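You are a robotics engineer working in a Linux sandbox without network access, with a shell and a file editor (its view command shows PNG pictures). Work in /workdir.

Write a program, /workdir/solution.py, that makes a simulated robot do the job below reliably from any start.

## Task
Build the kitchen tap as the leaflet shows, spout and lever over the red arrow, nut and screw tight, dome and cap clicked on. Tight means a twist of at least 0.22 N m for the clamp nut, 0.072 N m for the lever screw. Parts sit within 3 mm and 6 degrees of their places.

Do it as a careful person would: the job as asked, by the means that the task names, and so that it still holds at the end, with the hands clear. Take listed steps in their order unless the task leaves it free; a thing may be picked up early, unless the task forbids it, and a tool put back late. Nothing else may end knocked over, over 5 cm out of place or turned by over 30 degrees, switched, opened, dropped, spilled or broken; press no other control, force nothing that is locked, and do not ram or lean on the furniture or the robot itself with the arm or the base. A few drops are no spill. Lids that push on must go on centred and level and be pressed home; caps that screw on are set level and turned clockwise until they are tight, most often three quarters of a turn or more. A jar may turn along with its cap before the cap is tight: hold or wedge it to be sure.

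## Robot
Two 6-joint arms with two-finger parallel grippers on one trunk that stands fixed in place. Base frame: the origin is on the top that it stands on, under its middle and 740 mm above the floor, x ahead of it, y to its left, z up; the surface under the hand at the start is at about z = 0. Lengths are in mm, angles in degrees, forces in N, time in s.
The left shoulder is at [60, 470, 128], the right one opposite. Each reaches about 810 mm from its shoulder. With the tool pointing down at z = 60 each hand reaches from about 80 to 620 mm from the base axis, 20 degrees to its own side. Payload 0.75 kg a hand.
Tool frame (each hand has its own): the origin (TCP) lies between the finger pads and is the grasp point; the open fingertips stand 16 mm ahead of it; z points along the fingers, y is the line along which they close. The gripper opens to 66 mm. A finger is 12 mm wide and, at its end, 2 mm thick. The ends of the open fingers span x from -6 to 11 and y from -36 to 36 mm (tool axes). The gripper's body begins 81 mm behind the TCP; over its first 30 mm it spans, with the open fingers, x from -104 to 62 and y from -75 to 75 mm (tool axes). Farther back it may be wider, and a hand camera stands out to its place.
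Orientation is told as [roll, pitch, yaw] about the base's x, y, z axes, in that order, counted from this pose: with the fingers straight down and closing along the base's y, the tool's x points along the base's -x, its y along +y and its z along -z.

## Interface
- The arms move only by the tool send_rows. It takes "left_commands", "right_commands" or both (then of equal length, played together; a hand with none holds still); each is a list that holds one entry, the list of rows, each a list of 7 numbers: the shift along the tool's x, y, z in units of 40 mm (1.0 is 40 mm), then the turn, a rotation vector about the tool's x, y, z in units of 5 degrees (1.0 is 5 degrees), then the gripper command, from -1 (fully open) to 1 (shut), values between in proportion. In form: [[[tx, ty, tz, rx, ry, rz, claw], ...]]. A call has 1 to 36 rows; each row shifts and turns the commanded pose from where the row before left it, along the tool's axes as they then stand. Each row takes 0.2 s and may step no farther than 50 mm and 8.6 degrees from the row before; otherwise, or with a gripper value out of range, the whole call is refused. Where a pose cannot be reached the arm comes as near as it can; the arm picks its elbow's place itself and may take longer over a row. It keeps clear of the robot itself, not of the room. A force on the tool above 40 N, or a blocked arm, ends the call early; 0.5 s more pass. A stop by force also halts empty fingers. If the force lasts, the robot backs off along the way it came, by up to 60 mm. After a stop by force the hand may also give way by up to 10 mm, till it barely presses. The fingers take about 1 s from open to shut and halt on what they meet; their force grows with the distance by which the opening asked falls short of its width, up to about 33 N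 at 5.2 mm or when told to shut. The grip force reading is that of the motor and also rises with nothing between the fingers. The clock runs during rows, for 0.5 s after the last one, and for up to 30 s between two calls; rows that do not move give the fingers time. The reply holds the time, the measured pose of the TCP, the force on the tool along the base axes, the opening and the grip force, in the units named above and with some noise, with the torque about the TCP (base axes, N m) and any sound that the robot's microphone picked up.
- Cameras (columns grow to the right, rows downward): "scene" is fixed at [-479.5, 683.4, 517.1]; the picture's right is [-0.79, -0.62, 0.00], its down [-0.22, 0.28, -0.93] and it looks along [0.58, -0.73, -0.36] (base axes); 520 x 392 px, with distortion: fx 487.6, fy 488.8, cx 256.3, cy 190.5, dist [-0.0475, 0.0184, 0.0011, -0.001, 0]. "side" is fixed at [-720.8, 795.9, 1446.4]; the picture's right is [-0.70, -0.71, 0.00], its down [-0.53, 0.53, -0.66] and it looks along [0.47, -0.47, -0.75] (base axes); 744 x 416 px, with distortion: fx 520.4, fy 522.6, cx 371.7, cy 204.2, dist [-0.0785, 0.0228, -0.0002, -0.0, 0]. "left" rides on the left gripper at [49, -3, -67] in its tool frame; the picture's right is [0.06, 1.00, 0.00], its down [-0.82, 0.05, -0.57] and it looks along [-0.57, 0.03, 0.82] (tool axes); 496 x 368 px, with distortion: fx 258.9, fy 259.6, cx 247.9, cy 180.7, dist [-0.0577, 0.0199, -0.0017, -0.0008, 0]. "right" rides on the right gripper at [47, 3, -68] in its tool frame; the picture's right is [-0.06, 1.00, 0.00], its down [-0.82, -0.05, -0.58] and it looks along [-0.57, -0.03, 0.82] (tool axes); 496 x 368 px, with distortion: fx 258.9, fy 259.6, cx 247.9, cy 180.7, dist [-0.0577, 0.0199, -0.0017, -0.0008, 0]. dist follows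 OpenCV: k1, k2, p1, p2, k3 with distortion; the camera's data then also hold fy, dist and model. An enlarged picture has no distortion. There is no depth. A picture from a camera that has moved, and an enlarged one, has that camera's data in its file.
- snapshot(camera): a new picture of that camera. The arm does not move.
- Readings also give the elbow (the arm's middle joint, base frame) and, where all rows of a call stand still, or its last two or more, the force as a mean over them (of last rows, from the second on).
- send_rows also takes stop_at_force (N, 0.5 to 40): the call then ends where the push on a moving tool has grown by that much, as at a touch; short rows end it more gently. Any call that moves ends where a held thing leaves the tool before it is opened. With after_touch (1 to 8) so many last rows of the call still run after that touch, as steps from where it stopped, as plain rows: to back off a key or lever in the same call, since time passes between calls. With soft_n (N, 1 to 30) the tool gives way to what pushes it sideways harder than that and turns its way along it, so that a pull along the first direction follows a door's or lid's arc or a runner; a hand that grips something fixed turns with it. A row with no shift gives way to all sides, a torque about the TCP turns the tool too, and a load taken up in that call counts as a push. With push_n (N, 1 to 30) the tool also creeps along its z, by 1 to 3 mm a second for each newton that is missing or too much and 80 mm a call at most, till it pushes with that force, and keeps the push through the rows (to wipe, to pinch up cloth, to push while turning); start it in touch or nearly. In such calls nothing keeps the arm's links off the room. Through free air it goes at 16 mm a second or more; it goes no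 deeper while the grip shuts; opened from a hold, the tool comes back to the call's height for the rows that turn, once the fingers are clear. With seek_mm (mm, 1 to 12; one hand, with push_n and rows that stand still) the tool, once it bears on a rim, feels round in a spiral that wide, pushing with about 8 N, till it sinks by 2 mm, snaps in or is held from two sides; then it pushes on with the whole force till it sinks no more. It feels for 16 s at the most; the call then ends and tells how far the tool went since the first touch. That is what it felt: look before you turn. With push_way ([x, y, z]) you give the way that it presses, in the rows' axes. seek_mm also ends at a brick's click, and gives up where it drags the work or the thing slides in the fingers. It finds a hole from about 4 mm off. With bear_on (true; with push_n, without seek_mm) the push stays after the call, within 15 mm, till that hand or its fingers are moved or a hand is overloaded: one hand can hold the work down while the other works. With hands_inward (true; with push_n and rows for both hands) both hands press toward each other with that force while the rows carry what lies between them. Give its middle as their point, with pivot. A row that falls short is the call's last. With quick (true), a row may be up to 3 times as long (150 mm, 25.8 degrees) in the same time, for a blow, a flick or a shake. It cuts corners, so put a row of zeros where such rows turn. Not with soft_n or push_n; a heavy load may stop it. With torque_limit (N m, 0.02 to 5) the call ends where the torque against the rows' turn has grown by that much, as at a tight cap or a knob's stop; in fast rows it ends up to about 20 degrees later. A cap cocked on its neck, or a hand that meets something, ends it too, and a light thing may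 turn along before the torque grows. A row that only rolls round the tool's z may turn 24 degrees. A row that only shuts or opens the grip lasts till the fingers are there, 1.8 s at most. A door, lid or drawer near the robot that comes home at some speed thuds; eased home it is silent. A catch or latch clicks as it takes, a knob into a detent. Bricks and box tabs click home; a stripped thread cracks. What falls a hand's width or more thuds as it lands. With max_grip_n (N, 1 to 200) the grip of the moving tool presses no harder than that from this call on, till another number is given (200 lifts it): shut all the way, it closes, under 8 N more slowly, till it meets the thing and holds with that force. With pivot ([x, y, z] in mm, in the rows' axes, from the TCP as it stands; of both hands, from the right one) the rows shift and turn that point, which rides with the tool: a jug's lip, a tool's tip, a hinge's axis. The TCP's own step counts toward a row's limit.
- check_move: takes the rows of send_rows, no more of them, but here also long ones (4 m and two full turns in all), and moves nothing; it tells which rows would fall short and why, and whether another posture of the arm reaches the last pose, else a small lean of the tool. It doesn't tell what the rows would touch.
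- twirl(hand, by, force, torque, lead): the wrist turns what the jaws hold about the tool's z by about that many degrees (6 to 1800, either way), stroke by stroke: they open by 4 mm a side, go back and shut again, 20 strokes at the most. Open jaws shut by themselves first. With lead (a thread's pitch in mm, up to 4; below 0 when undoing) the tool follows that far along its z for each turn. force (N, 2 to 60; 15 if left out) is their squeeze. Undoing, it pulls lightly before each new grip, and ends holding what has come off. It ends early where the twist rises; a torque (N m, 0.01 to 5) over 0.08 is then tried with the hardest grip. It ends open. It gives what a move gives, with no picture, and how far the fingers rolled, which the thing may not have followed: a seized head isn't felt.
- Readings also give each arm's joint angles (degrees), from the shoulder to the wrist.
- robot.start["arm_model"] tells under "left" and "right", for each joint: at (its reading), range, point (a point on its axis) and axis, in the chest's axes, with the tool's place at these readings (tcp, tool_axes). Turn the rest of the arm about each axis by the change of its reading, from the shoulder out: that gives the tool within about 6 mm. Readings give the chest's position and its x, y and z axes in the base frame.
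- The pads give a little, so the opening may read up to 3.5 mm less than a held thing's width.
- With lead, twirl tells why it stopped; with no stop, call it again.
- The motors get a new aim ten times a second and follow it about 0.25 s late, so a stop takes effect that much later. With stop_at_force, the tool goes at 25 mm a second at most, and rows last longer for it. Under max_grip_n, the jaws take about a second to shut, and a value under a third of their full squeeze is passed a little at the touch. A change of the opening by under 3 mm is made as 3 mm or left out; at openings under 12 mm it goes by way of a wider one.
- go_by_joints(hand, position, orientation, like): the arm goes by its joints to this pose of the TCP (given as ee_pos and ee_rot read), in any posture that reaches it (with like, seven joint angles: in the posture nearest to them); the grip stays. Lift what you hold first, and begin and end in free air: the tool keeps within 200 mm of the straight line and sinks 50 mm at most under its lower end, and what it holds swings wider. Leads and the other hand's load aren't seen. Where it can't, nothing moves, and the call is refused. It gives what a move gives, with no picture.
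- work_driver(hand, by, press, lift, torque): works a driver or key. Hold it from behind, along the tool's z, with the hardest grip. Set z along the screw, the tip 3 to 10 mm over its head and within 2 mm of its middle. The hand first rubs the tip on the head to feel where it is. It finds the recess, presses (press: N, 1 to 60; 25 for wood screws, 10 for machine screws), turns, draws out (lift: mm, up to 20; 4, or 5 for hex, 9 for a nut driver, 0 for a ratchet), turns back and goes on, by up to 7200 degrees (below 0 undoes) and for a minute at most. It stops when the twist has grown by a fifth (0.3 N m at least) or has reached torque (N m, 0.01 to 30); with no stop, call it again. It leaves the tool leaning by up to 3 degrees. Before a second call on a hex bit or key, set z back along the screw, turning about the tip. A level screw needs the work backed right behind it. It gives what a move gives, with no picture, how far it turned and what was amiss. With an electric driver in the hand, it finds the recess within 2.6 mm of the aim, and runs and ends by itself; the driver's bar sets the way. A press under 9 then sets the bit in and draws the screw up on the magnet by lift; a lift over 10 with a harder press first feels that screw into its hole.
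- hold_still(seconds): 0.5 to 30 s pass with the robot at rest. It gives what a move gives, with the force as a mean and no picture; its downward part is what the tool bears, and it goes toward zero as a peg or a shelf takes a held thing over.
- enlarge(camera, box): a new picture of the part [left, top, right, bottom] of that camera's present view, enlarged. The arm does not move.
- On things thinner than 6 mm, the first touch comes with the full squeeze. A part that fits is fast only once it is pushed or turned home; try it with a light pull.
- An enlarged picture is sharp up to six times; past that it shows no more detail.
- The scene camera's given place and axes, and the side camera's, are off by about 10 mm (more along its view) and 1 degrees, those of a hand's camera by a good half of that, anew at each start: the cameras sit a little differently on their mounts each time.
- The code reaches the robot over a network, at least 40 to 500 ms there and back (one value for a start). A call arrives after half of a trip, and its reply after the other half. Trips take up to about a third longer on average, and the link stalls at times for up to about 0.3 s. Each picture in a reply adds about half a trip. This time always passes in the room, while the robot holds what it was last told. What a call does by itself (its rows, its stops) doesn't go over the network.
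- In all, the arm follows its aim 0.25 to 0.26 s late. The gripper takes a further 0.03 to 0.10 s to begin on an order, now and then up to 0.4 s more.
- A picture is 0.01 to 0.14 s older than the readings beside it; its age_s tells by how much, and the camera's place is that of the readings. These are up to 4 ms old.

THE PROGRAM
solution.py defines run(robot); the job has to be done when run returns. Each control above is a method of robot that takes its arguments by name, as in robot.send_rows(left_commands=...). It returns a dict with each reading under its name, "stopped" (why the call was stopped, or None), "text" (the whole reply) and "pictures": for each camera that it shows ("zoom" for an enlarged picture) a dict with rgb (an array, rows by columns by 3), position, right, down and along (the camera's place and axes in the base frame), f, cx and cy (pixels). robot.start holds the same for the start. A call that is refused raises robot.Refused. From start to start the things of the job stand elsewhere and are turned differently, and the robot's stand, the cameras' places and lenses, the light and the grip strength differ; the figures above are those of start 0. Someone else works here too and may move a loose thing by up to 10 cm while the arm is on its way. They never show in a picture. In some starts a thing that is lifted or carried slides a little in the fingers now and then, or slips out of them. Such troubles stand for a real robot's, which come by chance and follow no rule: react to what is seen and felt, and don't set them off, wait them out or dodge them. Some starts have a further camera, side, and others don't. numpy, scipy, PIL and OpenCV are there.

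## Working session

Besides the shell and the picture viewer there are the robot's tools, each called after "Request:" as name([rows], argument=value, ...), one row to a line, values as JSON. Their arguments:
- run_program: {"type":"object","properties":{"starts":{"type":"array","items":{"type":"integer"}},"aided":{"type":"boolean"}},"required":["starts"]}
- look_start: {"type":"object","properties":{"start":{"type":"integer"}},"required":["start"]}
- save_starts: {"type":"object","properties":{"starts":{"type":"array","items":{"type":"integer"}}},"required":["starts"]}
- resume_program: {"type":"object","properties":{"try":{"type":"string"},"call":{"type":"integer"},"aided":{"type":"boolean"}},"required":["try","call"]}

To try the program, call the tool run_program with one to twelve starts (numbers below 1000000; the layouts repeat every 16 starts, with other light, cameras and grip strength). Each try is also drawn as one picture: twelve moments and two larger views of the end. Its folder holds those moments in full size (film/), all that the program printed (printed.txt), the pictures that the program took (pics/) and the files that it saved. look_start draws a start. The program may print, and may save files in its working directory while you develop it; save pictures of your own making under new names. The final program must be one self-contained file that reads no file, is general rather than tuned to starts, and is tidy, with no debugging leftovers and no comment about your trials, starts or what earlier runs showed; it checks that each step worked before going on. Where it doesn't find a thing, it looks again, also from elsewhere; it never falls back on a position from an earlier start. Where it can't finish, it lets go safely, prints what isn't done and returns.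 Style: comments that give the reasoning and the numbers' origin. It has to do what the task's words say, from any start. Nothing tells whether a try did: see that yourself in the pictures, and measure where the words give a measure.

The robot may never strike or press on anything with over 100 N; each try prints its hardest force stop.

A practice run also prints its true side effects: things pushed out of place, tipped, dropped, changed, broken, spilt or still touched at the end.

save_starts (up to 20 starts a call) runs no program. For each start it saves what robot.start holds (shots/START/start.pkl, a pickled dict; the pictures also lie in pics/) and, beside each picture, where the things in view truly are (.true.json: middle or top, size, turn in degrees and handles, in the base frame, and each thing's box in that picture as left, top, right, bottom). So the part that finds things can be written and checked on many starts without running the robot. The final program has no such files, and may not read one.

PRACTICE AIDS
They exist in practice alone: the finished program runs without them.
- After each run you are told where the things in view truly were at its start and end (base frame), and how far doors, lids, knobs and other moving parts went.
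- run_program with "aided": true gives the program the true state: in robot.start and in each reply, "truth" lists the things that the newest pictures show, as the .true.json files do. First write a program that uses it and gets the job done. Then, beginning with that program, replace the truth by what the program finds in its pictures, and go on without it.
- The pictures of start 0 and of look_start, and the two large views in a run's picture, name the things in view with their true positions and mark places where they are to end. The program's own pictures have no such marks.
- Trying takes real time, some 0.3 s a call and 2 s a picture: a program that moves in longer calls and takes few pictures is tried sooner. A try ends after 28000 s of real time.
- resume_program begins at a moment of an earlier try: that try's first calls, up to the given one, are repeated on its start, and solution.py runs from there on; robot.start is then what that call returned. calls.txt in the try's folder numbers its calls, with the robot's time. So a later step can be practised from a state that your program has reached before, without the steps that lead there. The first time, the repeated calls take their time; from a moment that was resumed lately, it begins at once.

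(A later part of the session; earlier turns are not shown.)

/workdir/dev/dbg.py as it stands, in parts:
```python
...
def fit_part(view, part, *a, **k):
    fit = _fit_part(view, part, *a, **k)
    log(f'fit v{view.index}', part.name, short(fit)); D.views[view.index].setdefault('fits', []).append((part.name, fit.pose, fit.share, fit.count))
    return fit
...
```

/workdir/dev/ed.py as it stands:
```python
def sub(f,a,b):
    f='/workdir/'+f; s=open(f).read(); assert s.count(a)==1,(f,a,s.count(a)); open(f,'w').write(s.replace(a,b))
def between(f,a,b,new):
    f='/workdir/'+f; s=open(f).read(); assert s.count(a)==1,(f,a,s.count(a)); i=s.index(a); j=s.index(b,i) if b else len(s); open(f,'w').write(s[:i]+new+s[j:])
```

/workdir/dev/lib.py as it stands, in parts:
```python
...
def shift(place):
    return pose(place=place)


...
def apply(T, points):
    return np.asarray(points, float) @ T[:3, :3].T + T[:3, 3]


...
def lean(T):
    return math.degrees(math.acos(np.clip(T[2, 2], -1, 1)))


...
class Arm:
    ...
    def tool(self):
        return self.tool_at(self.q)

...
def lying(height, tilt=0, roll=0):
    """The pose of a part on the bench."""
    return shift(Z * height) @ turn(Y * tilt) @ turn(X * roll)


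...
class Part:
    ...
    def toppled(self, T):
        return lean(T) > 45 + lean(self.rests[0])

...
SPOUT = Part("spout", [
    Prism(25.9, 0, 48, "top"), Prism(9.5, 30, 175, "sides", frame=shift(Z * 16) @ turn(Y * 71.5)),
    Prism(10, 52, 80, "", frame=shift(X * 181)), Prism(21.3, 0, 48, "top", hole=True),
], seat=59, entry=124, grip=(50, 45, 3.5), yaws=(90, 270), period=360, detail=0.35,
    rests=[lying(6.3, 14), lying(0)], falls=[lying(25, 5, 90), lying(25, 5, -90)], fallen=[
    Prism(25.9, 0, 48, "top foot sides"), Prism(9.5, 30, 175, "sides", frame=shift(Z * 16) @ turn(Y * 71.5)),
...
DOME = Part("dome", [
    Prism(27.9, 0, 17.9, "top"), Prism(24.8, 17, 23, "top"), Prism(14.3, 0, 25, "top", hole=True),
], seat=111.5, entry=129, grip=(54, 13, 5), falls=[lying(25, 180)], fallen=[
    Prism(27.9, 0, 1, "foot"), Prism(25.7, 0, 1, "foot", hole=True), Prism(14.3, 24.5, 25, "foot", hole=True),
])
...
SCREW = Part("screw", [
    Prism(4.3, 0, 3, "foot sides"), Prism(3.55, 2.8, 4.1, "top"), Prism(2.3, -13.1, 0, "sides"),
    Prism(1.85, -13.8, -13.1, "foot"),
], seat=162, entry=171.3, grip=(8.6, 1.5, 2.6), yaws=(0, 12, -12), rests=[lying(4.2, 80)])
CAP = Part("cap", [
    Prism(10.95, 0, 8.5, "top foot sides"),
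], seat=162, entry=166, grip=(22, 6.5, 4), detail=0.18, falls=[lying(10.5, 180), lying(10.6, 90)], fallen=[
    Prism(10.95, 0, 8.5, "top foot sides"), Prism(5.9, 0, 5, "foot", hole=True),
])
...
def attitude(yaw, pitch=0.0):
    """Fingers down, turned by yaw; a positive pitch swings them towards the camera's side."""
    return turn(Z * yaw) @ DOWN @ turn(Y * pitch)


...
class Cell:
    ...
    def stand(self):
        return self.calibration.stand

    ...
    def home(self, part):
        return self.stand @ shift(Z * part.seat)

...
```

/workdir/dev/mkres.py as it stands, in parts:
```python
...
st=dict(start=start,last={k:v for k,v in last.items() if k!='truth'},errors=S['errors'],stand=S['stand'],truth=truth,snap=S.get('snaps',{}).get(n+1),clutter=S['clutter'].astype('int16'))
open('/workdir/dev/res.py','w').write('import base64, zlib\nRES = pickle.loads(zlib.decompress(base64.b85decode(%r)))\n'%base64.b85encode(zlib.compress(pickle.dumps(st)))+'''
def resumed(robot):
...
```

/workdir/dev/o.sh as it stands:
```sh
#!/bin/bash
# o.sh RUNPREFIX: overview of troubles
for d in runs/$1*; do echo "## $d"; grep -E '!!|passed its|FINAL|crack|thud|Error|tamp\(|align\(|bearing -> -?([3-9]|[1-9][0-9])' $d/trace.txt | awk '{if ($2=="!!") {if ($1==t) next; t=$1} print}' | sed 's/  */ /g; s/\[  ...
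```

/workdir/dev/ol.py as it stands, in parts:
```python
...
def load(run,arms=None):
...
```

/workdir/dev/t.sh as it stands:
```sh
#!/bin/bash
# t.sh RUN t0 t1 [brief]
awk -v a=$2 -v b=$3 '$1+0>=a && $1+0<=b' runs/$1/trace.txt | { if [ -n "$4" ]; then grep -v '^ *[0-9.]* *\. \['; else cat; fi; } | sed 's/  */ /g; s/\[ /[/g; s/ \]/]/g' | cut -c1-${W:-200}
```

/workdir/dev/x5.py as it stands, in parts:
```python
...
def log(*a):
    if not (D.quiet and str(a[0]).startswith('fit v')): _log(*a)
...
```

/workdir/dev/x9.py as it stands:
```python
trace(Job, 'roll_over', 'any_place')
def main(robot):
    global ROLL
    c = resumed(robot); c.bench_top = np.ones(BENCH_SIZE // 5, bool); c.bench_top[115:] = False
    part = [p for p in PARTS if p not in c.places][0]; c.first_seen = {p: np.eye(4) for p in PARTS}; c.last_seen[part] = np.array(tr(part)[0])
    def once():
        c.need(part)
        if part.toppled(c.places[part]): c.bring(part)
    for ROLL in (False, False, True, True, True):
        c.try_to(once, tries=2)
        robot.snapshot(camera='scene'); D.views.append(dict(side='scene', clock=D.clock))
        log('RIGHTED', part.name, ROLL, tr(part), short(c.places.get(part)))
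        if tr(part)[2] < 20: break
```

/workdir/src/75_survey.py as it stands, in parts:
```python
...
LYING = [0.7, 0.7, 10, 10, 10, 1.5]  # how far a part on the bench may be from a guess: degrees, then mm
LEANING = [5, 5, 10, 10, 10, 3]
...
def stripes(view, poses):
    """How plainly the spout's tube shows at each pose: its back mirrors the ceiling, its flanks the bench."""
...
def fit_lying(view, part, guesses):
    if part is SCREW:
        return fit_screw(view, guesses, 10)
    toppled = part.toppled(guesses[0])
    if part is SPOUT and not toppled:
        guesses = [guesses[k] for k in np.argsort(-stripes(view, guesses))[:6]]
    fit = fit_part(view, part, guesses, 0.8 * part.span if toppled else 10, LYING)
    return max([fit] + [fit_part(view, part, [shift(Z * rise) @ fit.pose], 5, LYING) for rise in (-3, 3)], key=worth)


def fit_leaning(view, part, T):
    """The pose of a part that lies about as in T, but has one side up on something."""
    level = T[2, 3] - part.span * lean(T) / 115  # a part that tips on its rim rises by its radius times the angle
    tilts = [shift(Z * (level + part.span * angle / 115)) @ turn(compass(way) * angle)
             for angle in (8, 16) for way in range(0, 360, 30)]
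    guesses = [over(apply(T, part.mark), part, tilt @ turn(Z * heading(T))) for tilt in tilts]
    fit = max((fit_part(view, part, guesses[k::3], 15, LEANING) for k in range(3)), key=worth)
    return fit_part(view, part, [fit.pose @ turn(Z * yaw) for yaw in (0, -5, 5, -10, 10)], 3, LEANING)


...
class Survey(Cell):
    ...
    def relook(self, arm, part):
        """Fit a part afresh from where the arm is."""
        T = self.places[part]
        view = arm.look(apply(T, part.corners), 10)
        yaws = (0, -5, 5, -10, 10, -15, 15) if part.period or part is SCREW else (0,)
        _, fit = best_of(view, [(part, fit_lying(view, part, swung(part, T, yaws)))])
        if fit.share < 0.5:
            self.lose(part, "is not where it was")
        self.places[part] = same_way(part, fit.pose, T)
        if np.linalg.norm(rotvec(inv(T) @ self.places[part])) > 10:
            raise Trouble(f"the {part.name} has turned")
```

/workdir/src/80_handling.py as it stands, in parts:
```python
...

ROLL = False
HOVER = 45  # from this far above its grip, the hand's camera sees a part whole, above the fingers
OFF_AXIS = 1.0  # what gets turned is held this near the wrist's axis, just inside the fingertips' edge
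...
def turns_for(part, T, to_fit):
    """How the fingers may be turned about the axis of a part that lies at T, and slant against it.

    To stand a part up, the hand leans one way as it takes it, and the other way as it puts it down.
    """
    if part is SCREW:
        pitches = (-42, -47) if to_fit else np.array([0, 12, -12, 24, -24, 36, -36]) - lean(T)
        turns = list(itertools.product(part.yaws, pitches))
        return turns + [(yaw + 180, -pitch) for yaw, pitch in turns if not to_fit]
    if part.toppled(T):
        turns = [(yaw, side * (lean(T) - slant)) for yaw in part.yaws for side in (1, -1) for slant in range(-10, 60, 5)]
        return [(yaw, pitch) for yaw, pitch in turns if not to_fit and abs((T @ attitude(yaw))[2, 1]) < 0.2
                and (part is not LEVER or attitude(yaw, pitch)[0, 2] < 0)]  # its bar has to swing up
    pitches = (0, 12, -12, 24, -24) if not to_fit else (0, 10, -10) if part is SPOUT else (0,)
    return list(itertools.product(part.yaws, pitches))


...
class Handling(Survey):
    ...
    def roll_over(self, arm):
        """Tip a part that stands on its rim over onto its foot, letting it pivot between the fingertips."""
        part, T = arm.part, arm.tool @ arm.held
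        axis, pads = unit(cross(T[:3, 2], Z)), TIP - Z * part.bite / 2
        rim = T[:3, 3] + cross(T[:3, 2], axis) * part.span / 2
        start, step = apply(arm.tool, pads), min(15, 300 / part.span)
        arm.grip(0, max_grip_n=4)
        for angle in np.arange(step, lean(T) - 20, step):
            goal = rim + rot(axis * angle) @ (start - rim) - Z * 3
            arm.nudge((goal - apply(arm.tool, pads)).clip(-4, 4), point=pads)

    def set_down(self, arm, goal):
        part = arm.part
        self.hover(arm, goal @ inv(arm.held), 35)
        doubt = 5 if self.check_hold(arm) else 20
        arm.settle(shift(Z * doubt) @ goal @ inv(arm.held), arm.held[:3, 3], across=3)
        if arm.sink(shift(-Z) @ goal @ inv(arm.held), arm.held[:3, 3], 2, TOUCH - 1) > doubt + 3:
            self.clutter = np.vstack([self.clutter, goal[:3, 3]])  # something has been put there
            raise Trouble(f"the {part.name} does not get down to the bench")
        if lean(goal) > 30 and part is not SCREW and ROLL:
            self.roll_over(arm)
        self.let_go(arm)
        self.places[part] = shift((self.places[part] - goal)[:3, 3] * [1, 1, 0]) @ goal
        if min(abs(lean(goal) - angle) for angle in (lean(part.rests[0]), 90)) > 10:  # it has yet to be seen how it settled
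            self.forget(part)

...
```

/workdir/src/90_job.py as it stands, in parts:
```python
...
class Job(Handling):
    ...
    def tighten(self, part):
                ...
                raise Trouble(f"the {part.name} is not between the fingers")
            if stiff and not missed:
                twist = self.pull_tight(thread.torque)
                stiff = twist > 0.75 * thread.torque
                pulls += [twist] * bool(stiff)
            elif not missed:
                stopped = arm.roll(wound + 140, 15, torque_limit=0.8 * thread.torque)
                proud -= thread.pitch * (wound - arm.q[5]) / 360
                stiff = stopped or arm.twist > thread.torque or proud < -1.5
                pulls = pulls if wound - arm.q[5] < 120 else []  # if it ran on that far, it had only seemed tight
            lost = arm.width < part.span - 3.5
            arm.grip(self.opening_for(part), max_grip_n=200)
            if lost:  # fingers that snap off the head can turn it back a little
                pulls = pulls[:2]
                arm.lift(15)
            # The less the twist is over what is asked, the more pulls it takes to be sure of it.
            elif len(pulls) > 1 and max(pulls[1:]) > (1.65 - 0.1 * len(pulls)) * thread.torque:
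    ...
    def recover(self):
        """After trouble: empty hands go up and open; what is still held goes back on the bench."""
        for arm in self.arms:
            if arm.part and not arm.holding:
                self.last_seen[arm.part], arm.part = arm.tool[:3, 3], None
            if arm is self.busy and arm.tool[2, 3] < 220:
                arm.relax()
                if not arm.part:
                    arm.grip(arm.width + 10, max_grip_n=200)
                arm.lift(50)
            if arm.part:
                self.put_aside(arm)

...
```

View /workdir/v/a.png

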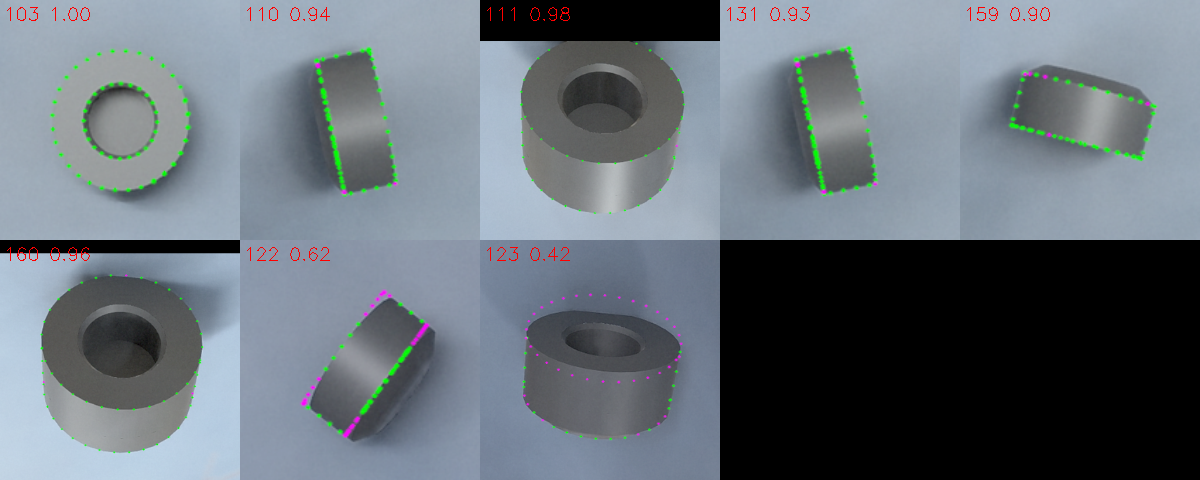

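```bash
cd /workdir && export OMP_NUM_THREADS=1 && python3 - <<'E'
import sys; sys.path.insert(0,'/workdir/dev')
from ed import *
f='src/80_handling.py'
sub(f,'ROLL = False\n','')
sub(f,'attitude(yaw, pitch)[0, 2] < 0)]  # its bar has to swing up','attitude(yaw, pitch)[0, 2] > 0)]  # it is tipped over the end of its bar')
sub(f,'if lean(goal) > 30 and part is not SCREW and ROLL:','if part is DOME and lean(goal) > 45:  # top-heavy, it would fall back')
sub(f,'if min(abs(lean(goal) - angle) for angle in (lean(part.rests[0]), 90)) > 10:','if abs(lean(goal) - lean(part.rests[0])) > 10:')
sub(f,'''        start, step = apply(arm.tool, pads), min(15, 300 / part.span)
''','''        start = apply(arm.tool, pads)
''')
sub(f,'np.arange(step, lean(T) - 20, step)','np.arange(0, lean(T) - 20, 5)')
f='src/75_survey.py'
between(f,'    toppled = part.toppled(guesses[0])','def fit_leaning','''    reach, spread = (0.8 * part.span, LEANING) if part.toppled(guesses[0]) else (10, LYING)
    if part is SPOUT and spread is LYING:
        guesses = [guesses[k] for k in np.argsort(-stripes(view, guesses))[:6]]
    fit = fit_part(view, part, guesses, reach, LYING)
    return max([fit] + [fit_part(view, part, [shift(Z * rise) @ fit.pose], 5, spread) for rise in (-3, 3)], key=worth)


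''')
sub(f,'''        if fit.share < 0.5:
''','''        if part is CAP and part.toppled(T):  # only its bore tells its two faces apart
            flipped = fit_lying(view, part, [fit.pose @ lying(8.5, 180)])
            fit = flipped if flipped.count > fit.count + 12 else fit
        if fit.share < 0.5:
''')
sub('dev/x9.py','for ROLL in (False, False, True, True, True):','for ROLL in range(4):')
E
python3 dev/mkres.py 027_start12 161 && python3 build.py dbg.py aid.py tr.py x5.py res.py x9.py
```

```text
send_rows 291.5 True
```

Request:
resume_program(try="027_start12", call=161, aided=true)

```text
start 12: the program ran to its end; ended at 445 s after 93 calls; force stops 0; side effects: none; picture: runs/031_start12/film.png
truly, at the start (base frame, mm): base ring middle [155.0, 192.0, 5.0], turned 0.0 degrees; tap spout middle [340.0, 263.0, 43.0], turned -90.0 degrees; slip ring middle [215.0, 270.0, 15.0], turned -90.0 degrees; tap cartridge middle [426.0, 117.0, 33.0], turned 22.0 degrees; tap lever middle [397.0, -16.0, 7.0], turned 29.0 degrees; clamp nut middle [366.0, -356.0, 7.0], turned -152.0 degrees; dome cover middle [217.0, -118.0, 12.0], turned 3.0 degrees; lever screw middle [195.0, -7.0, 3.0], turned 70.0 degrees; lever cap middle [345.0, -255.0, 5.0], turned -147.0 degrees; cross screwdriver middle [409.0, -234.0, 106.0], turned 92.0 degrees; leaflet middle [596.0, 130.0, 133.0], turned -83.0 degrees
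truly, at the end (base frame, mm): base ring middle [155.0, 192.0, 5.0], turned 0.0 degrees; tap spout middle [340.0, 263.0, 43.0], turned -90.0 degrees; slip ring middle [215.0, 270.0, 15.0], turned -90.0 degrees; tap cartridge middle [426.0, 117.0, 33.0], turned 22.0 degrees; tap lever middle [397.0, -16.0, 7.0], turned 29.0 degrees; clamp nut middle [366.0, -356.0, 7.0], turned -152.0 degrees; dome cover middle [217.0, -118.0, 12.0], turned 3.0 degrees; lever cap middle [150.0, 59.0, 5.0], turned 27.0 degrees; cross screwdriver middle [409.0, -234.0, 106.0], turned 92.0 degrees; leaflet middle [596.0, 130.0, 133.0], turned -83.0 degrees
```

```bash
cd /workdir && export OMP_NUM_THREADS=1 && python3 dev/mkres.py 027_start13 339 && python3 build.py dbg.py aid.py tr.py x5.py res.py x9.py
```

```text
send_rows 655.0 True
```

Request:
resume_program(try="027_start13", call=339, aided=true)

```text
start 13: the program ran to its end; ended at 729 s after 45 calls; force stops 0; side effects: none; picture: runs/032_start13/film.png
truly, at the start (base frame, mm): base ring middle [297.0, 250.0, 5.0], turned 124.0 degrees; tap spout middle [400.0, 134.0, 28.0], turned 97.0 degrees; slip ring middle [215.0, 270.0, 15.0], turned -90.0 degrees; tap cartridge middle [483.0, -234.0, 33.0], turned 167.0 degrees; tap lever middle [298.0, -121.0, 9.0], turned 133.0 degrees; clamp nut middle [513.0, -104.0, 7.0], turned -47.0 degrees; dome cover middle [168.0, -186.0, 12.0], turned 150.0 degrees; lever screw middle [190.0, 36.0, 3.0], turned -28.0 degrees; lever cap middle [224.0, -369.0, 5.0], turned -132.0 degrees; cross screwdriver middle [409.0, -235.0, 106.0], turned 92.0 degrees; leaflet middle [580.0, 179.0, 133.0], turned -97.0 degrees
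truly, at the end (base frame, mm): base ring middle [297.0, 250.0, 5.0], turned 124.0 degrees; tap spout middle [400.0, 134.0, 28.0], turned 97.0 degrees; slip ring middle [215.0, 270.0, 15.0], turned -90.0 degrees; tap cartridge middle [483.0, -234.0, 33.0], turned 167.0 degrees; tap lever middle [145.0, -29.0, 7.0], turned 8.0 degrees; clamp nut middle [513.0, -104.0, 7.0], turned -47.0 degrees; dome cover middle [148.0, 69.0, 12.0], turned -43.0 degrees; lever screw middle [190.0, 36.0, 3.0], turned -29.0 degrees; lever cap middle [278.0, 159.0, 5.0], turned -169.0 degrees; cross screwdriver middle [409.0, -235.0, 106.0], turned 92.0 degrees; leaflet middle [580.0, 179.0, 133.0], turned -97.0 degrees
```

```bash
cd /workdir && for r in runs/031_* runs/032_*; do echo $r; grep -E 'RIGHTED|!! (relook|take|set)|any_place ->|hold ch|thud' $r/trace.txt | sed 's/  */ /g; s/hold change.*true//' | cut -c1-120; done
```

```text
runs/031_start12
 332.1  ([148.0, 31.0, 34.0], 68.0, 180, [28.0, 39.0])
 332.1 any_place -> [150. 50. 12.1] h159.6 l98.8
 351.3  ([152.0, 52.0, 62.0], -8.0, 101, [46.0, 78.0])
 367.4 RIGHTED cap 0 ([152.0, 53.0, 11.0], -14.0, 90, [-4.0, 26.0]) None
 387.3 !! relook the cap has turned
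 387.3 !! take the cap has turned
 420.3  ([151.0, 57.0, 40.0], -15.0, 89, [25.0, 55.0])
 428.1  ([152.0, 57.0, 55.0], -152.0, 2, [49.0, 61.0])
 445.2 RIGHTED cap 1 ([150.0, 59.0, 5.0], -153.0, 0, [0.0, 11.0]) [149.6 59.3 0. ] h-30.0 l0.0
runs/032_start13
 693.4  ([56.0, -144.0, 41.0], -30.0, 179, [31.0, 51.0])
 693.4 any_place -> [150. -20. 68.8] h-168.4 l67.4
 708.3  ([124.0, -20.0, 95.0], -166.0, 70, [41.0, 149.0])
 728.1 RIGHTED lever 0 ([145.0, -29.0, 7.0], -172.0, 6, [-7.0, 22.0]) None
```

```bash
cd /workdir && export OMP_NUM_THREADS=1 && python3 - <<'E'
import sys; sys.path.insert(0,'/workdir/dev')
from ed import *
sub('src/90_job.py','''                self.last_seen[arm.part], arm.part = arm.tool[:3, 3], None
''','''                part, arm.part = arm.part, None
                self.last_seen[part] = (arm.tool @ arm.held)[:3, 3]
                if math.dist(self.last_seen[part][:2], self.stand[:2, 3]) < 15:  # it may have fallen into place
                    self.places[part] = self.home(part)
''')
E
python3 build.py dbg.py aid.py tr.py x5.py && python3 dev/smoke.py 3 | tail -2; rm -rf runs/02[3-4]*/film runs/01*/pics; df -h /workdir | tail -1
```

```text
1413.9  cpu 110
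The tap is built.
/dev/vda        252G  6.3G   75G   8% /
```

Request:
run_program(starts=[100,101,102,103,104,105,106,107,108,109], aided=true)

```text
start 100: the program ran to its end; ended at 871 s after 536 calls; force stops 0; side effects: none; picture: runs/033_start100/film.png
truly, at the start (base frame, mm): base ring middle [98.0, 230.0, 5.0], turned 92.0 degrees; tap spout middle [349.0, 307.0, 28.0], turned -32.0 degrees; slip ring middle [215.0, 270.0, 15.0], turned -90.0 degrees; tap cartridge middle [193.0, 91.0, 33.0], turned -93.0 degrees; tap lever middle [295.0, -158.0, 9.0], turned 119.0 degrees; clamp nut middle [149.0, -127.0, 7.0], turned -101.0 degrees; dome cover middle [57.0, -249.0, 12.0], turned 126.0 degrees; lever screw middle [235.0, -282.0, 3.0], turned 106.0 degrees; lever cap middle [369.0, -105.0, 5.0], turned 169.0 degrees; cross screwdriver middle [409.0, -235.0, 106.0], turned 92.0 degrees; leaflet middle [611.0, 69.0, 133.0], turned -86.0 degrees
truly, at the end (base frame, mm): base ring middle [281.0, 10.0, 55.0], turned -149.0 degrees; tap spout middle [282.0, 94.0, 101.0], turned -91.0 degrees; slip ring middle [280.0, 11.0, 109.0], turned 150.0 degrees; tap cartridge middle [280.0, 9.0, 124.0], turned -90.0 degrees; tap lever middle [295.0, -158.0, 9.0], turned 119.0 degrees; clamp nut middle [280.0, 10.0, 122.0], turned -72.0 degrees; dome cover middle [57.0, -249.0, 12.0], turned 126.0 degrees; lever screw middle [235.0, -282.0, 3.0], turned 106.0 degrees; lever cap middle [369.0, -105.0, 5.0], turned 169.0 degrees; cross screwdriver middle [409.0, -235.0, 106.0], turned 92.0 degrees; leaflet middle [611.0, 69.0, 133.0], turned -86.0 degrees
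CRASH                           ~~~~^~~~~~~
TypeError: can't multiply sequence by non-int of type 'float'

start 101: the program ran to its end; ended at 824 s after 527 calls; force stops 0; side effects: none; picture: runs/033_start101/film.png
truly, at the start (base frame, mm): base ring middle [145.0, 248.0, 5.0], turned -130.0 degrees; tap spout middle [409.0, 275.0, 43.0], turned -77.0 degrees; slip ring middle [265.0, 270.0, 15.0], turned -90.0 degrees; tap cartridge middle [255.0, -251.0, 33.0], turned -59.0 degrees; tap lever middle [383.0, -240.0, 7.0], turned 83.0 degrees; clamp nut middle [446.0, -4.0, 7.0], turned 159.0 degrees; dome cover middle [195.0, -57.0, 12.0], turned 98.0 degrees; lever screw middle [237.0, -166.0, 3.0], turned 173.0 degrees; lever cap middle [204.0, -339.0, 5.0], turned -2.0 degrees; cross screwdriver middle [459.0, -235.0, 106.0], turned 92.0 degrees; leaflet middle [638.0, 114.0, 133.0], turned -97.0 degrees
truly, at the end (base frame, mm): base ring middle [329.0, 10.0, 55.0], turned 85.0 degrees; tap spout middle [329.0, 94.0, 101.0], turned -90.0 degrees; slip ring middle [330.0, 10.0, 109.0], turned 150.0 degrees; tap cartridge middle [330.0, 8.0, 124.0], turned -86.0 degrees; tap lever middle [383.0, -240.0, 7.0], turned 83.0 degrees; clamp nut middle [330.0, 10.0, 122.0], turned -104.0 degrees; dome cover middle [195.0, -57.0, 12.0], turned 98.0 degrees; lever screw middle [237.0, -166.0, 3.0], turned 173.0 degrees; lever cap middle [204.0, -339.0, 5.0], turned -2.0 degrees; cross screwdriver middle [459.0, -235.0, 106.0], turned 92.0 degrees; leaflet middle [638.0, 114.0, 133.0], turned -97.0 degrees
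CRASH                           ~~~~^~~~~~~
TypeError: can't multiply sequence by non-int of type 'float'

start 102: the program ran to its end; ended at 796 s after 557 calls; force stops 0; side effects: none; picture: runs/033_start102/film.png
truly, at the start (base frame, mm): base ring middle [119.0, 128.0, 5.0], turned -37.0 degrees; tap spout middle [425.0, 263.0, 28.0], turned -81.0 degrees; slip ring middle [270.0, 320.0, 15.0], turned -88.0 degrees; tap cartridge middle [250.0, -169.0, 33.0], turned 174.0 degrees; tap lever middle [90.0, -310.0, 7.0], turned -64.0 degrees; clamp nut middle [416.0, -362.0, 7.0], turned 153.0 degrees; dome cover middle [568.0, -224.0, 12.0], turned -119.0 degrees; lever screw middle [276.0, 205.0, 3.0], turned 160.0 degrees; lever cap middle [330.0, 178.0, 5.0], turned -17.0 degrees; cross screwdriver middle [459.0, -184.0, 106.0], turned 92.0 degrees; leaflet middle [616.0, 127.0, 133.0], turned -96.0 degrees
truly, at the end (base frame, mm): base ring middle [330.0, 61.0, 55.0], turned 3.0 degrees; tap spout middle [328.0, 144.0, 101.0], turned -89.0 degrees; slip ring middle [330.0, 61.0, 109.0], turned 151.0 degrees; tap cartridge middle [330.0, 59.0, 124.0], turned -91.0 degrees; tap lever middle [90.0, -310.0, 7.0], turned -64.0 degrees; clamp nut middle [330.0, 60.0, 122.0], turned 111.0 degrees; dome cover middle [568.0, -224.0, 12.0], turned -119.0 degrees; lever screw middle [276.0, 205.0, 3.0], turned 160.0 degrees; lever cap middle [198.0, 19.0, 5.0], turned -176.0 degrees; cross screwdriver middle [459.0, -184.0, 106.0], turned 92.0 degrees; leaflet middle [616.0, 127.0, 133.0], turned -96.0 degrees
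CRASH                           ~~~~^~~~~~~
TypeError: can't multiply sequence by non-int of type 'float'

start 103: the program ran to its end; ended at 674 s after 491 calls; force stops 0; side effects: none; picture: runs/033_start103/film.png
truly, at the start (base frame, mm): base ring middle [422.0, 100.0, 5.0], turned 107.0 degrees; tap spout middle [340.0, 263.0, 43.0], turned -90.0 degrees; slip ring middle [215.0, 270.0, 15.0], turned -90.0 degrees; tap cartridge middle [117.0, -25.0, 33.0], turned -177.0 degrees; tap lever middle [497.0, -147.0, 7.0], turned 73.0 degrees; clamp nut middle [276.0, -248.0, 7.0], turned 71.0 degrees; dome cover middle [146.0, -238.0, 12.0], turned -166.0 degrees; lever screw middle [429.0, -336.0, 3.0], turned 94.0 degrees; lever cap middle [399.0, -21.0, 5.0], turned 118.0 degrees; cross screwdriver middle [409.0, -234.0, 106.0], turned 92.0 degrees; leaflet middle [588.0, 155.0, 133.0], turned -86.0 degrees
truly, at the end (base frame, mm): base ring middle [280.0, 10.0, 55.0], turned -70.0 degrees; tap spout middle [279.0, 94.0, 101.0], turned -89.0 degrees; slip ring middle [280.0, 11.0, 109.0], turned -60.0 degrees; tap cartridge middle [280.0, 8.0, 124.0], turned -89.0 degrees; tap lever middle [497.0, -147.0, 7.0], turned 73.0 degrees; clamp nut middle [280.0, 10.0, 122.0], turned 109.0 degrees; dome cover middle [146.0, -238.0, 12.0], turned -166.0 degrees; lever screw middle [429.0, -336.0, 3.0], turned 94.0 degrees; lever cap middle [399.0, -21.0, 5.0], turned 118.0 degrees; cross screwdriver middle [409.0, -234.0, 106.0], turned 92.0 degrees; leaflet middle [588.0, 155.0, 133.0], turned -86.0 degrees
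CRASH                           ~~~~^~~~~~~
TypeError: can't multiply sequence by non-int of type 'float'

start 104: the program ran to its end; ended at 680 s after 477 calls; force stops 0; side effects: none; picture: runs/033_start104/film.png
truly, at the start (base frame, mm): base ring middle [185.0, 371.0, 5.0], turned -116.0 degrees; tap spout middle [333.0, 209.0, 28.0], turned 90.0 degrees; slip ring middle [215.0, 270.0, 15.0], turned -90.0 degrees; tap cartridge middle [161.0, 48.0, 33.0], turned 1.0 degrees; tap lever middle [264.0, -418.0, 7.0], turned 121.0 degrees; clamp nut middle [282.0, -297.0, 7.0], turned -177.0 degrees; dome cover middle [118.0, -218.0, 12.0], turned -14.0 degrees; lever screw middle [276.0, -121.0, 3.0], turned -121.0 degrees; lever cap middle [222.0, -132.0, 5.0], turned 86.0 degrees; cross screwdriver middle [409.0, -234.0, 106.0], turned 92.0 degrees; leaflet middle [577.0, 125.0, 133.0], turned -81.0 degrees
truly, at the end (base frame, mm): base ring middle [280.0, 10.0, 55.0], turned 160.0 degrees; tap spout middle [280.0, 94.0, 101.0], turned -90.0 degrees; slip ring middle [280.0, 11.0, 109.0], turned -59.0 degrees; tap cartridge middle [280.0, 9.0, 124.0], turned -90.0 degrees; tap lever middle [264.0, -418.0, 7.0], turned 121.0 degrees; clamp nut middle [280.0, 10.0, 122.0], turned 150.0 degrees; dome cover middle [118.0, -218.0, 12.0], turned -14.0 degrees; lever screw middle [276.0, -121.0, 3.0], turned -121.0 degrees; lever cap middle [222.0, -132.0, 5.0], turned 86.0 degrees; cross screwdriver middle [409.0, -234.0, 106.0], turned 92.0 degrees; leaflet middle [577.0, 125.0, 133.0], turned -81.0 degrees
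CRASH                           ~~~~^~~~~~~
TypeError: can't multiply sequence by non-int of type 'float'

start 105: the program ran to its end; ended at 572 s after 431 calls; force stops 0; side effects: none; picture: runs/033_start105/film.png
truly, at the start (base frame, mm): base ring middle [292.0, 344.0, 5.0], turned -173.0 degrees; tap spout middle [343.0, 175.0, 28.0], turned 99.0 degrees; slip ring middle [210.0, 318.0, 15.0], turned -96.0 degrees; tap cartridge middle [132.0, 116.0, 33.0], turned 13.0 degrees; tap lever middle [260.0, -262.0, 7.0], turned 161.0 degrees; clamp nut middle [175.0, -65.0, 7.0], turned -102.0 degrees; dome cover middle [155.0, -220.0, 12.0], turned 180.0 degrees; lever screw middle [113.0, 9.0, 3.0], turned -95.0 degrees; lever cap middle [493.0, -64.0, 5.0], turned -9.0 degrees; cross screwdriver middle [409.0, -184.0, 106.0], turned 92.0 degrees; leaflet middle [550.0, 300.0, 133.0], turned -81.0 degrees
truly, at the end (base frame, mm): base ring middle [280.0, 60.0, 55.0], turned -121.0 degrees; tap spout middle [279.0, 144.0, 101.0], turned -90.0 degrees; slip ring middle [280.0, 59.0, 109.0], turned -66.0 degrees; tap cartridge middle [280.0, 58.0, 124.0], turned -87.0 degrees; tap lever middle [260.0, -262.0, 7.0], turned 161.0 degrees; clamp nut middle [280.0, 60.0, 122.0], turned 3.0 degrees; dome cover middle [155.0, -220.0, 12.0], turned 180.0 degrees; lever screw middle [113.0, 9.0, 3.0], turned -95.0 degrees; lever cap middle [493.0, -64.0, 5.0], turned -9.0 degrees; cross screwdriver middle [409.0, -184.0, 106.0], turned 92.0 degrees; leaflet middle [550.0, 300.0, 133.0], turned -81.0 degrees
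CRASH                           ~~~~^~~~~~~
TypeError: can't multiply sequence by non-int of type 'float'

start 106: the program ran to its end; ended at 763 s after 476 calls; force stops 0; side effects: none; picture: runs/033_start106/film.png
truly, at the start (base frame, mm): base ring middle [82.0, 176.0, 5.0], turned -64.0 degrees; tap spout middle [417.0, 39.0, 28.0], turned 97.0 degrees; slip ring middle [215.0, 270.0, 15.0], turned -90.0 degrees; tap cartridge middle [303.0, -216.0, 33.0], turned 23.0 degrees; tap lever middle [49.0, -270.0, 7.0], turned -100.0 degrees; clamp nut middle [72.0, -114.0, 7.0], turned 96.0 degrees; dome cover middle [503.0, -299.0, 12.0], turned -162.0 degrees; lever screw middle [306.0, -267.0, 3.0], turned -46.0 degrees; lever cap middle [357.0, -112.0, 5.0], turned -165.0 degrees; cross screwdriver middle [409.0, -234.0, 106.0], turned 92.0 degrees; leaflet middle [606.0, 30.0, 133.0], turned -93.0 degrees
truly, at the end (base frame, mm): base ring middle [281.0, 10.0, 55.0], turned 74.0 degrees; tap spout middle [279.0, 94.0, 101.0], turned -90.0 degrees; slip ring middle [281.0, 10.0, 109.0], turned 158.0 degrees; tap cartridge middle [280.0, 9.0, 124.0], turned -92.0 degrees; tap lever middle [49.0, -270.0, 7.0], turned -100.0 degrees; clamp nut middle [280.0, 10.0, 122.0], turned -130.0 degrees; dome cover middle [503.0, -299.0, 12.0], turned -162.0 degrees; lever screw middle [306.0, -267.0, 3.0], turned -46.0 degrees; lever cap middle [357.0, -112.0, 5.0], turned -165.0 degrees; cross screwdriver middle [409.0, -234.0, 106.0], turned 92.0 degrees; leaflet middle [606.0, 30.0, 133.0], turned -93.0 degrees
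CRASH                           ~~~~^~~~~~~
TypeError: can't multiply sequence by non-int of type 'float'

start 107: the program ran to its end; ended at 676 s after 465 calls; force stops 0; side effects: none; picture: runs/033_start107/film.png
truly, at the start (base frame, mm): base ring middle [137.0, 196.0, 5.0], turned 18.0 degrees; tap spout middle [280.0, 373.0, 43.0], turned -114.0 degrees; slip ring middle [165.0, 320.0, 15.0], turned -90.0 degrees; tap cartridge middle [328.0, 216.0, 33.0], turned -160.0 degrees; tap lever middle [94.0, -293.0, 7.0], turned 159.0 degrees; clamp nut middle [341.0, 22.0, 7.0], turned 124.0 degrees; dome cover middle [100.0, -11.0, 12.0], turned -22.0 degrees; lever screw middle [448.0, -108.0, 3.0], turned 2.0 degrees; lever cap middle [520.0, -71.0, 5.0], turned -133.0 degrees; cross screwdriver middle [359.0, -184.0, 106.0], turned 92.0 degrees; leaflet middle [531.0, 196.0, 133.0], turned -84.0 degrees
truly, at the end (base frame, mm): base ring middle [230.0, 60.0, 55.0], turned -133.0 degrees; tap spout middle [227.0, 144.0, 101.0], turned -88.0 degrees; slip ring middle [230.0, 60.0, 109.0], turned -60.0 degrees; tap cartridge middle [230.0, 59.0, 124.0], turned -89.0 degrees; tap lever middle [94.0, -293.0, 7.0], turned 159.0 degrees; clamp nut middle [230.0, 60.0, 122.0], turned 63.0 degrees; dome cover middle [100.0, -11.0, 12.0], turned -22.0 degrees; lever screw middle [448.0, -108.0, 3.0], turned 2.0 degrees; lever cap middle [520.0, -71.0, 5.0], turned -133.0 degrees; cross screwdriver middle [359.0, -184.0, 106.0], turned 92.0 degrees; leaflet middle [531.0, 196.0, 133.0], turned -84.0 degrees
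CRASH                           ~~~~^~~~~~~
TypeError: can't multiply sequence by non-int of type 'float'

start 108: the program ran to its end; ended at 770 s after 526 calls; force stops 0; side effects: none; picture: runs/033_start108/film.png
truly, at the start (base frame, mm): base ring middle [155.0, 192.0, 5.0], turned 0.0 degrees; tap spout middle [340.0, 263.0, 43.0], turned -90.0 degrees; slip ring middle [215.0, 270.0, 15.0], turned -90.0 degrees; tap cartridge middle [426.0, 117.0, 33.0], turned 22.0 degrees; tap lever middle [397.0, -16.0, 7.0], turned 29.0 degrees; clamp nut middle [366.0, -356.0, 7.0], turned -152.0 degrees; dome cover middle [217.0, -118.0, 12.0], turned 3.0 degrees; lever screw middle [195.0, -7.0, 3.0], turned 70.0 degrees; lever cap middle [345.0, -255.0, 5.0], turned -147.0 degrees; cross screwdriver middle [409.0, -235.0, 106.0], turned 92.0 degrees; leaflet middle [597.0, 130.0, 133.0], turned -83.0 degrees
truly, at the end (base frame, mm): base ring middle [280.0, 10.0, 55.0], turned -150.0 degrees; tap spout middle [282.0, 94.0, 101.0], turned -91.0 degrees; slip ring middle [280.0, 11.0, 109.0], turned -60.0 degrees; tap cartridge middle [280.0, 9.0, 124.0], turned -89.0 degrees; tap lever middle [397.0, -16.0, 7.0], turned 29.0 degrees; clamp nut middle [280.0, 10.0, 122.0], turned -11.0 degrees; dome cover middle [217.0, -118.0, 12.0], turned 3.0 degrees; lever screw middle [195.0, -7.0, 3.0], turned 70.0 degrees; lever cap middle [345.0, -255.0, 5.0], turned -147.0 degrees; cross screwdriver middle [409.0, -235.0, 106.0], turned 92.0 degrees; leaflet middle [597.0, 130.0, 133.0], turned -83.0 degrees
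CRASH                           ~~~~^~~~~~~
TypeError: can't multiply sequence by non-int of type 'float'

start 109: the program ran to its end; ended at 732 s after 531 calls; force stops 0; side effects: none; picture: runs/033_start109/film.png
truly, at the start (base frame, mm): base ring middle [297.0, 251.0, 5.0], turned 124.0 degrees; tap spout middle [400.0, 134.0, 28.0], turned 97.0 degrees; slip ring middle [215.0, 270.0, 15.0], turned -90.0 degrees; tap cartridge middle [483.0, -234.0, 33.0], turned 167.0 degrees; tap lever middle [298.0, -121.0, 9.0], turned 133.0 degrees; clamp nut middle [513.0, -104.0, 7.0], turned -47.0 degrees; dome cover middle [168.0, -186.0, 12.0], turned 150.0 degrees; lever screw middle [190.0, 36.0, 3.0], turned -28.0 degrees; lever cap middle [224.0, -369.0, 5.0], turned -132.0 degrees; cross screwdriver middle [409.0, -234.0, 106.0], turned 92.0 degrees; leaflet middle [580.0, 179.0, 133.0], turned -97.0 degrees
truly, at the end (base frame, mm): base ring middle [280.0, 10.0, 55.0], turned -115.0 degrees; tap spout middle [281.0, 94.0, 101.0], turned -90.0 degrees; slip ring middle [280.0, 10.0, 109.0], turned 113.0 degrees; tap cartridge middle [280.0, 9.0, 124.0], turned -89.0 degrees; tap lever middle [298.0, -121.0, 9.0], turned 133.0 degrees; clamp nut middle [280.0, 10.0, 122.0], turned -131.0 degrees; dome cover middle [168.0, -186.0, 12.0], turned 150.0 degrees; lever screw middle [190.0, 36.0, 3.0], turned -28.0 degrees; lever cap middle [224.0, -369.0, 5.0], turned -132.0 degrees; cross screwdriver middle [409.0, -234.0, 106.0], turned 92.0 degrees; leaflet middle [580.0, 179.0, 133.0], turned -97.0 degrees
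CRASH                           ~~~~^~~~~~~
TypeError: can't multiply sequence by non-int of type 'float'
```

```bash
cd /workdir && dev/o.sh 033
```

```text
## runs/033_start100
 real_run(robot); log('FINAL {p.name: round(float(t), 3) for p, t in D.cell.twists.items()}, D.cell.faults)
TypeError: can't multiply sequence by non-int of type 'float'
## runs/033_start101
 real_run(robot); log('FINAL {p.name: round(float(t), 3) for p, t in D.cell.twists.items()}, D.cell.faults)
TypeError: can't multiply sequence by non-int of type 'float'
## runs/033_start102
 real_run(robot); log('FINAL {p.name: round(float(t), 3) for p, t in D.cell.twists.items()}, D.cell.faults)
TypeError: can't multiply sequence by non-int of type 'float'
## runs/033_start103
 real_run(robot); log('FINAL {p.name: round(float(t), 3) for p, t in D.cell.twists.items()}, D.cell.faults)
TypeError: can't multiply sequence by non-int of type 'float'
## runs/033_start104
 259.4 !! take the left arm was stopped on its way: out of reach
 265.1 !! take the left arm was stopped on its way: out of reach
 real_run(robot); log('FINAL {p.name: round(float(t), 3) for p, t in D.cell.twists.items()}, D.cell.faults)
TypeError: can't multiply sequence by non-int of type 'float'
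## runs/033_start105
 real_run(robot); log('FINAL {p.name: round(float(t), 3) for p, t in D.cell.twists.items()}, D.cell.faults)
TypeError: can't multiply sequence by non-int of type 'float'
## runs/033_start106
 real_run(robot); log('FINAL {p.name: round(float(t), 3) for p, t in D.cell.twists.items()}, D.cell.faults)
TypeError: can't multiply sequence by non-int of type 'float'
## runs/033_start107
 real_run(robot); log('FINAL {p.name: round(float(t), 3) for p, t in D.cell.twists.items()}, D.cell.faults)
TypeError: can't multiply sequence by non-int of type 'float'
## runs/033_start108
 441.8 !! take the cartridge is not in the fingers
 real_run(robot); log('FINAL {p.name: round(float(t), 3) for p, t in D.cell.twists.items()}, D.cell.faults)
TypeError: can't multiply sequence by non-int of type 'float'
## runs/033_start109
 real_run(robot); log('FINAL {p.name: round(float(t), 3) for p, t in D.cell.twists.items()}, D.cell.faults)
TypeError: can't multiply sequence by non-int of type 'float'
```

```bash
cd /workdir && export OMP_NUM_THREADS=1 && python3 - <<'E'
import sys; sys.path.insert(0,'/workdir/dev')
from ed import *
sub('src/90_job.py','stiff = stopped or arm.twist','stiff = bool(stopped) or arm.twist')
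E
W=420 dev/t.sh 033_start104 245 275 b | grep -v 'inspect\|search' | head -12; python3 - <<'E'
import pickle,numpy as np
L=pickle.load(open('/workdir/runs/033_start104/log.pkl','rb'))
for n,k,r in L:
    if 245<r.get('clock',0)<275 and 'left_joint angles' in r: print(n,r['clock'],r['left_joint angles'],r['left_ee_pos'])
E
```

```text
 246.9 add_stand(.,20) -> True
 251.8 add_stand(.,20) -> True
 251.8 ===== base ring ([185.0, 371.0, 5.0], 64.0, 0, [0.0, 10.0]) #155
 251.8 locate(base ring) #155
 251.8 locate -> True
 251.8 take(left,base ring,[3.6 1. 18.3] h-165.0 l180.0) #155
 259.4 >> send_rows left hand out of reach, approached as far as the arm can: row 15 (row 15: the arm would meet the robot's body; short by 3.0 mm and 1.0 degrees)
 259.4 !! take the left arm was stopped on its way: out of reach
 259.4 recover() #156
 261.6 grip [76.] 200 w 66.0 F [4. -4. 0.] tip [187.9 369.6 52.4]
 263.9 ===== base ring ([185.0, 371.0, 5.0], 64.0, 0, [0.0, 10.0]) #159
 263.9 locate(base ring) #159
send_rows 246.9 [84.2, 43.7, 0.0, 38.0, -29.5, 105.8, 107.0] [206.9, -35.1, 174.1]
send_rows 251.8 [62.7, 11.9, 0.0, 85.6, 4.6, 58.3, 163.9] [276.9, 20.0, 188.1]
send_rows 259.4 [39.1, -29.9, 0.0, 150.0, -1.0, 58.4, 57.7] [191.2, 367.2, 67.7]
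send_rows 260.3 [38.7, -30.4, 0.0, 150.1, -1.0, 58.4, 57.2] [192.0, 368.1, 68.6]
send_rows 261.6 [38.7, -30.5, 0.0, 150.3, -1.0, 58.4, 57.2] [191.2, 368.7, 68.2]
send_rows 263.9 [38.6, -36.6, 0.0, 144.6, -1.1, 70.2, 57.0] [187.8, 372.6, 112.0]
send_rows 265.1 [38.6, -33.4, 0.0, 150.2, -1.1, 60.0, 56.7] [189.9, 370.8, 76.6]
send_rows 266.0 [38.5, -33.4, 0.0, 150.3, -0.9, 59.8, 55.9] [190.0, 370.3, 76.1]
send_rows 267.3 [38.5, -33.4, 0.0, 150.3, -0.9, 59.8, 55.9] [190.0, 370.3, 76.1]
send_rows 269.6 [38.6, -37.4, 0.0, 144.2, -0.9, 70.8, 55.9] [187.7, 371.7, 116.6]
send_rows 271.4 [39.5, -30.4, 0.0, 150.8, -1.2, 57.4, 27.7] [190.3, 367.1, 65.7]
send_rows 273.9 [39.1, -25.5, 0.0, 154.2, -0.9, 49.7, 26.5] [189.3, 368.2, 37.3]
send_rows 274.8 [39.4, -24.8, 0.0, 154.6, -1.2, 48.8, 27.0] [188.7, 368.3, 33.6]
```

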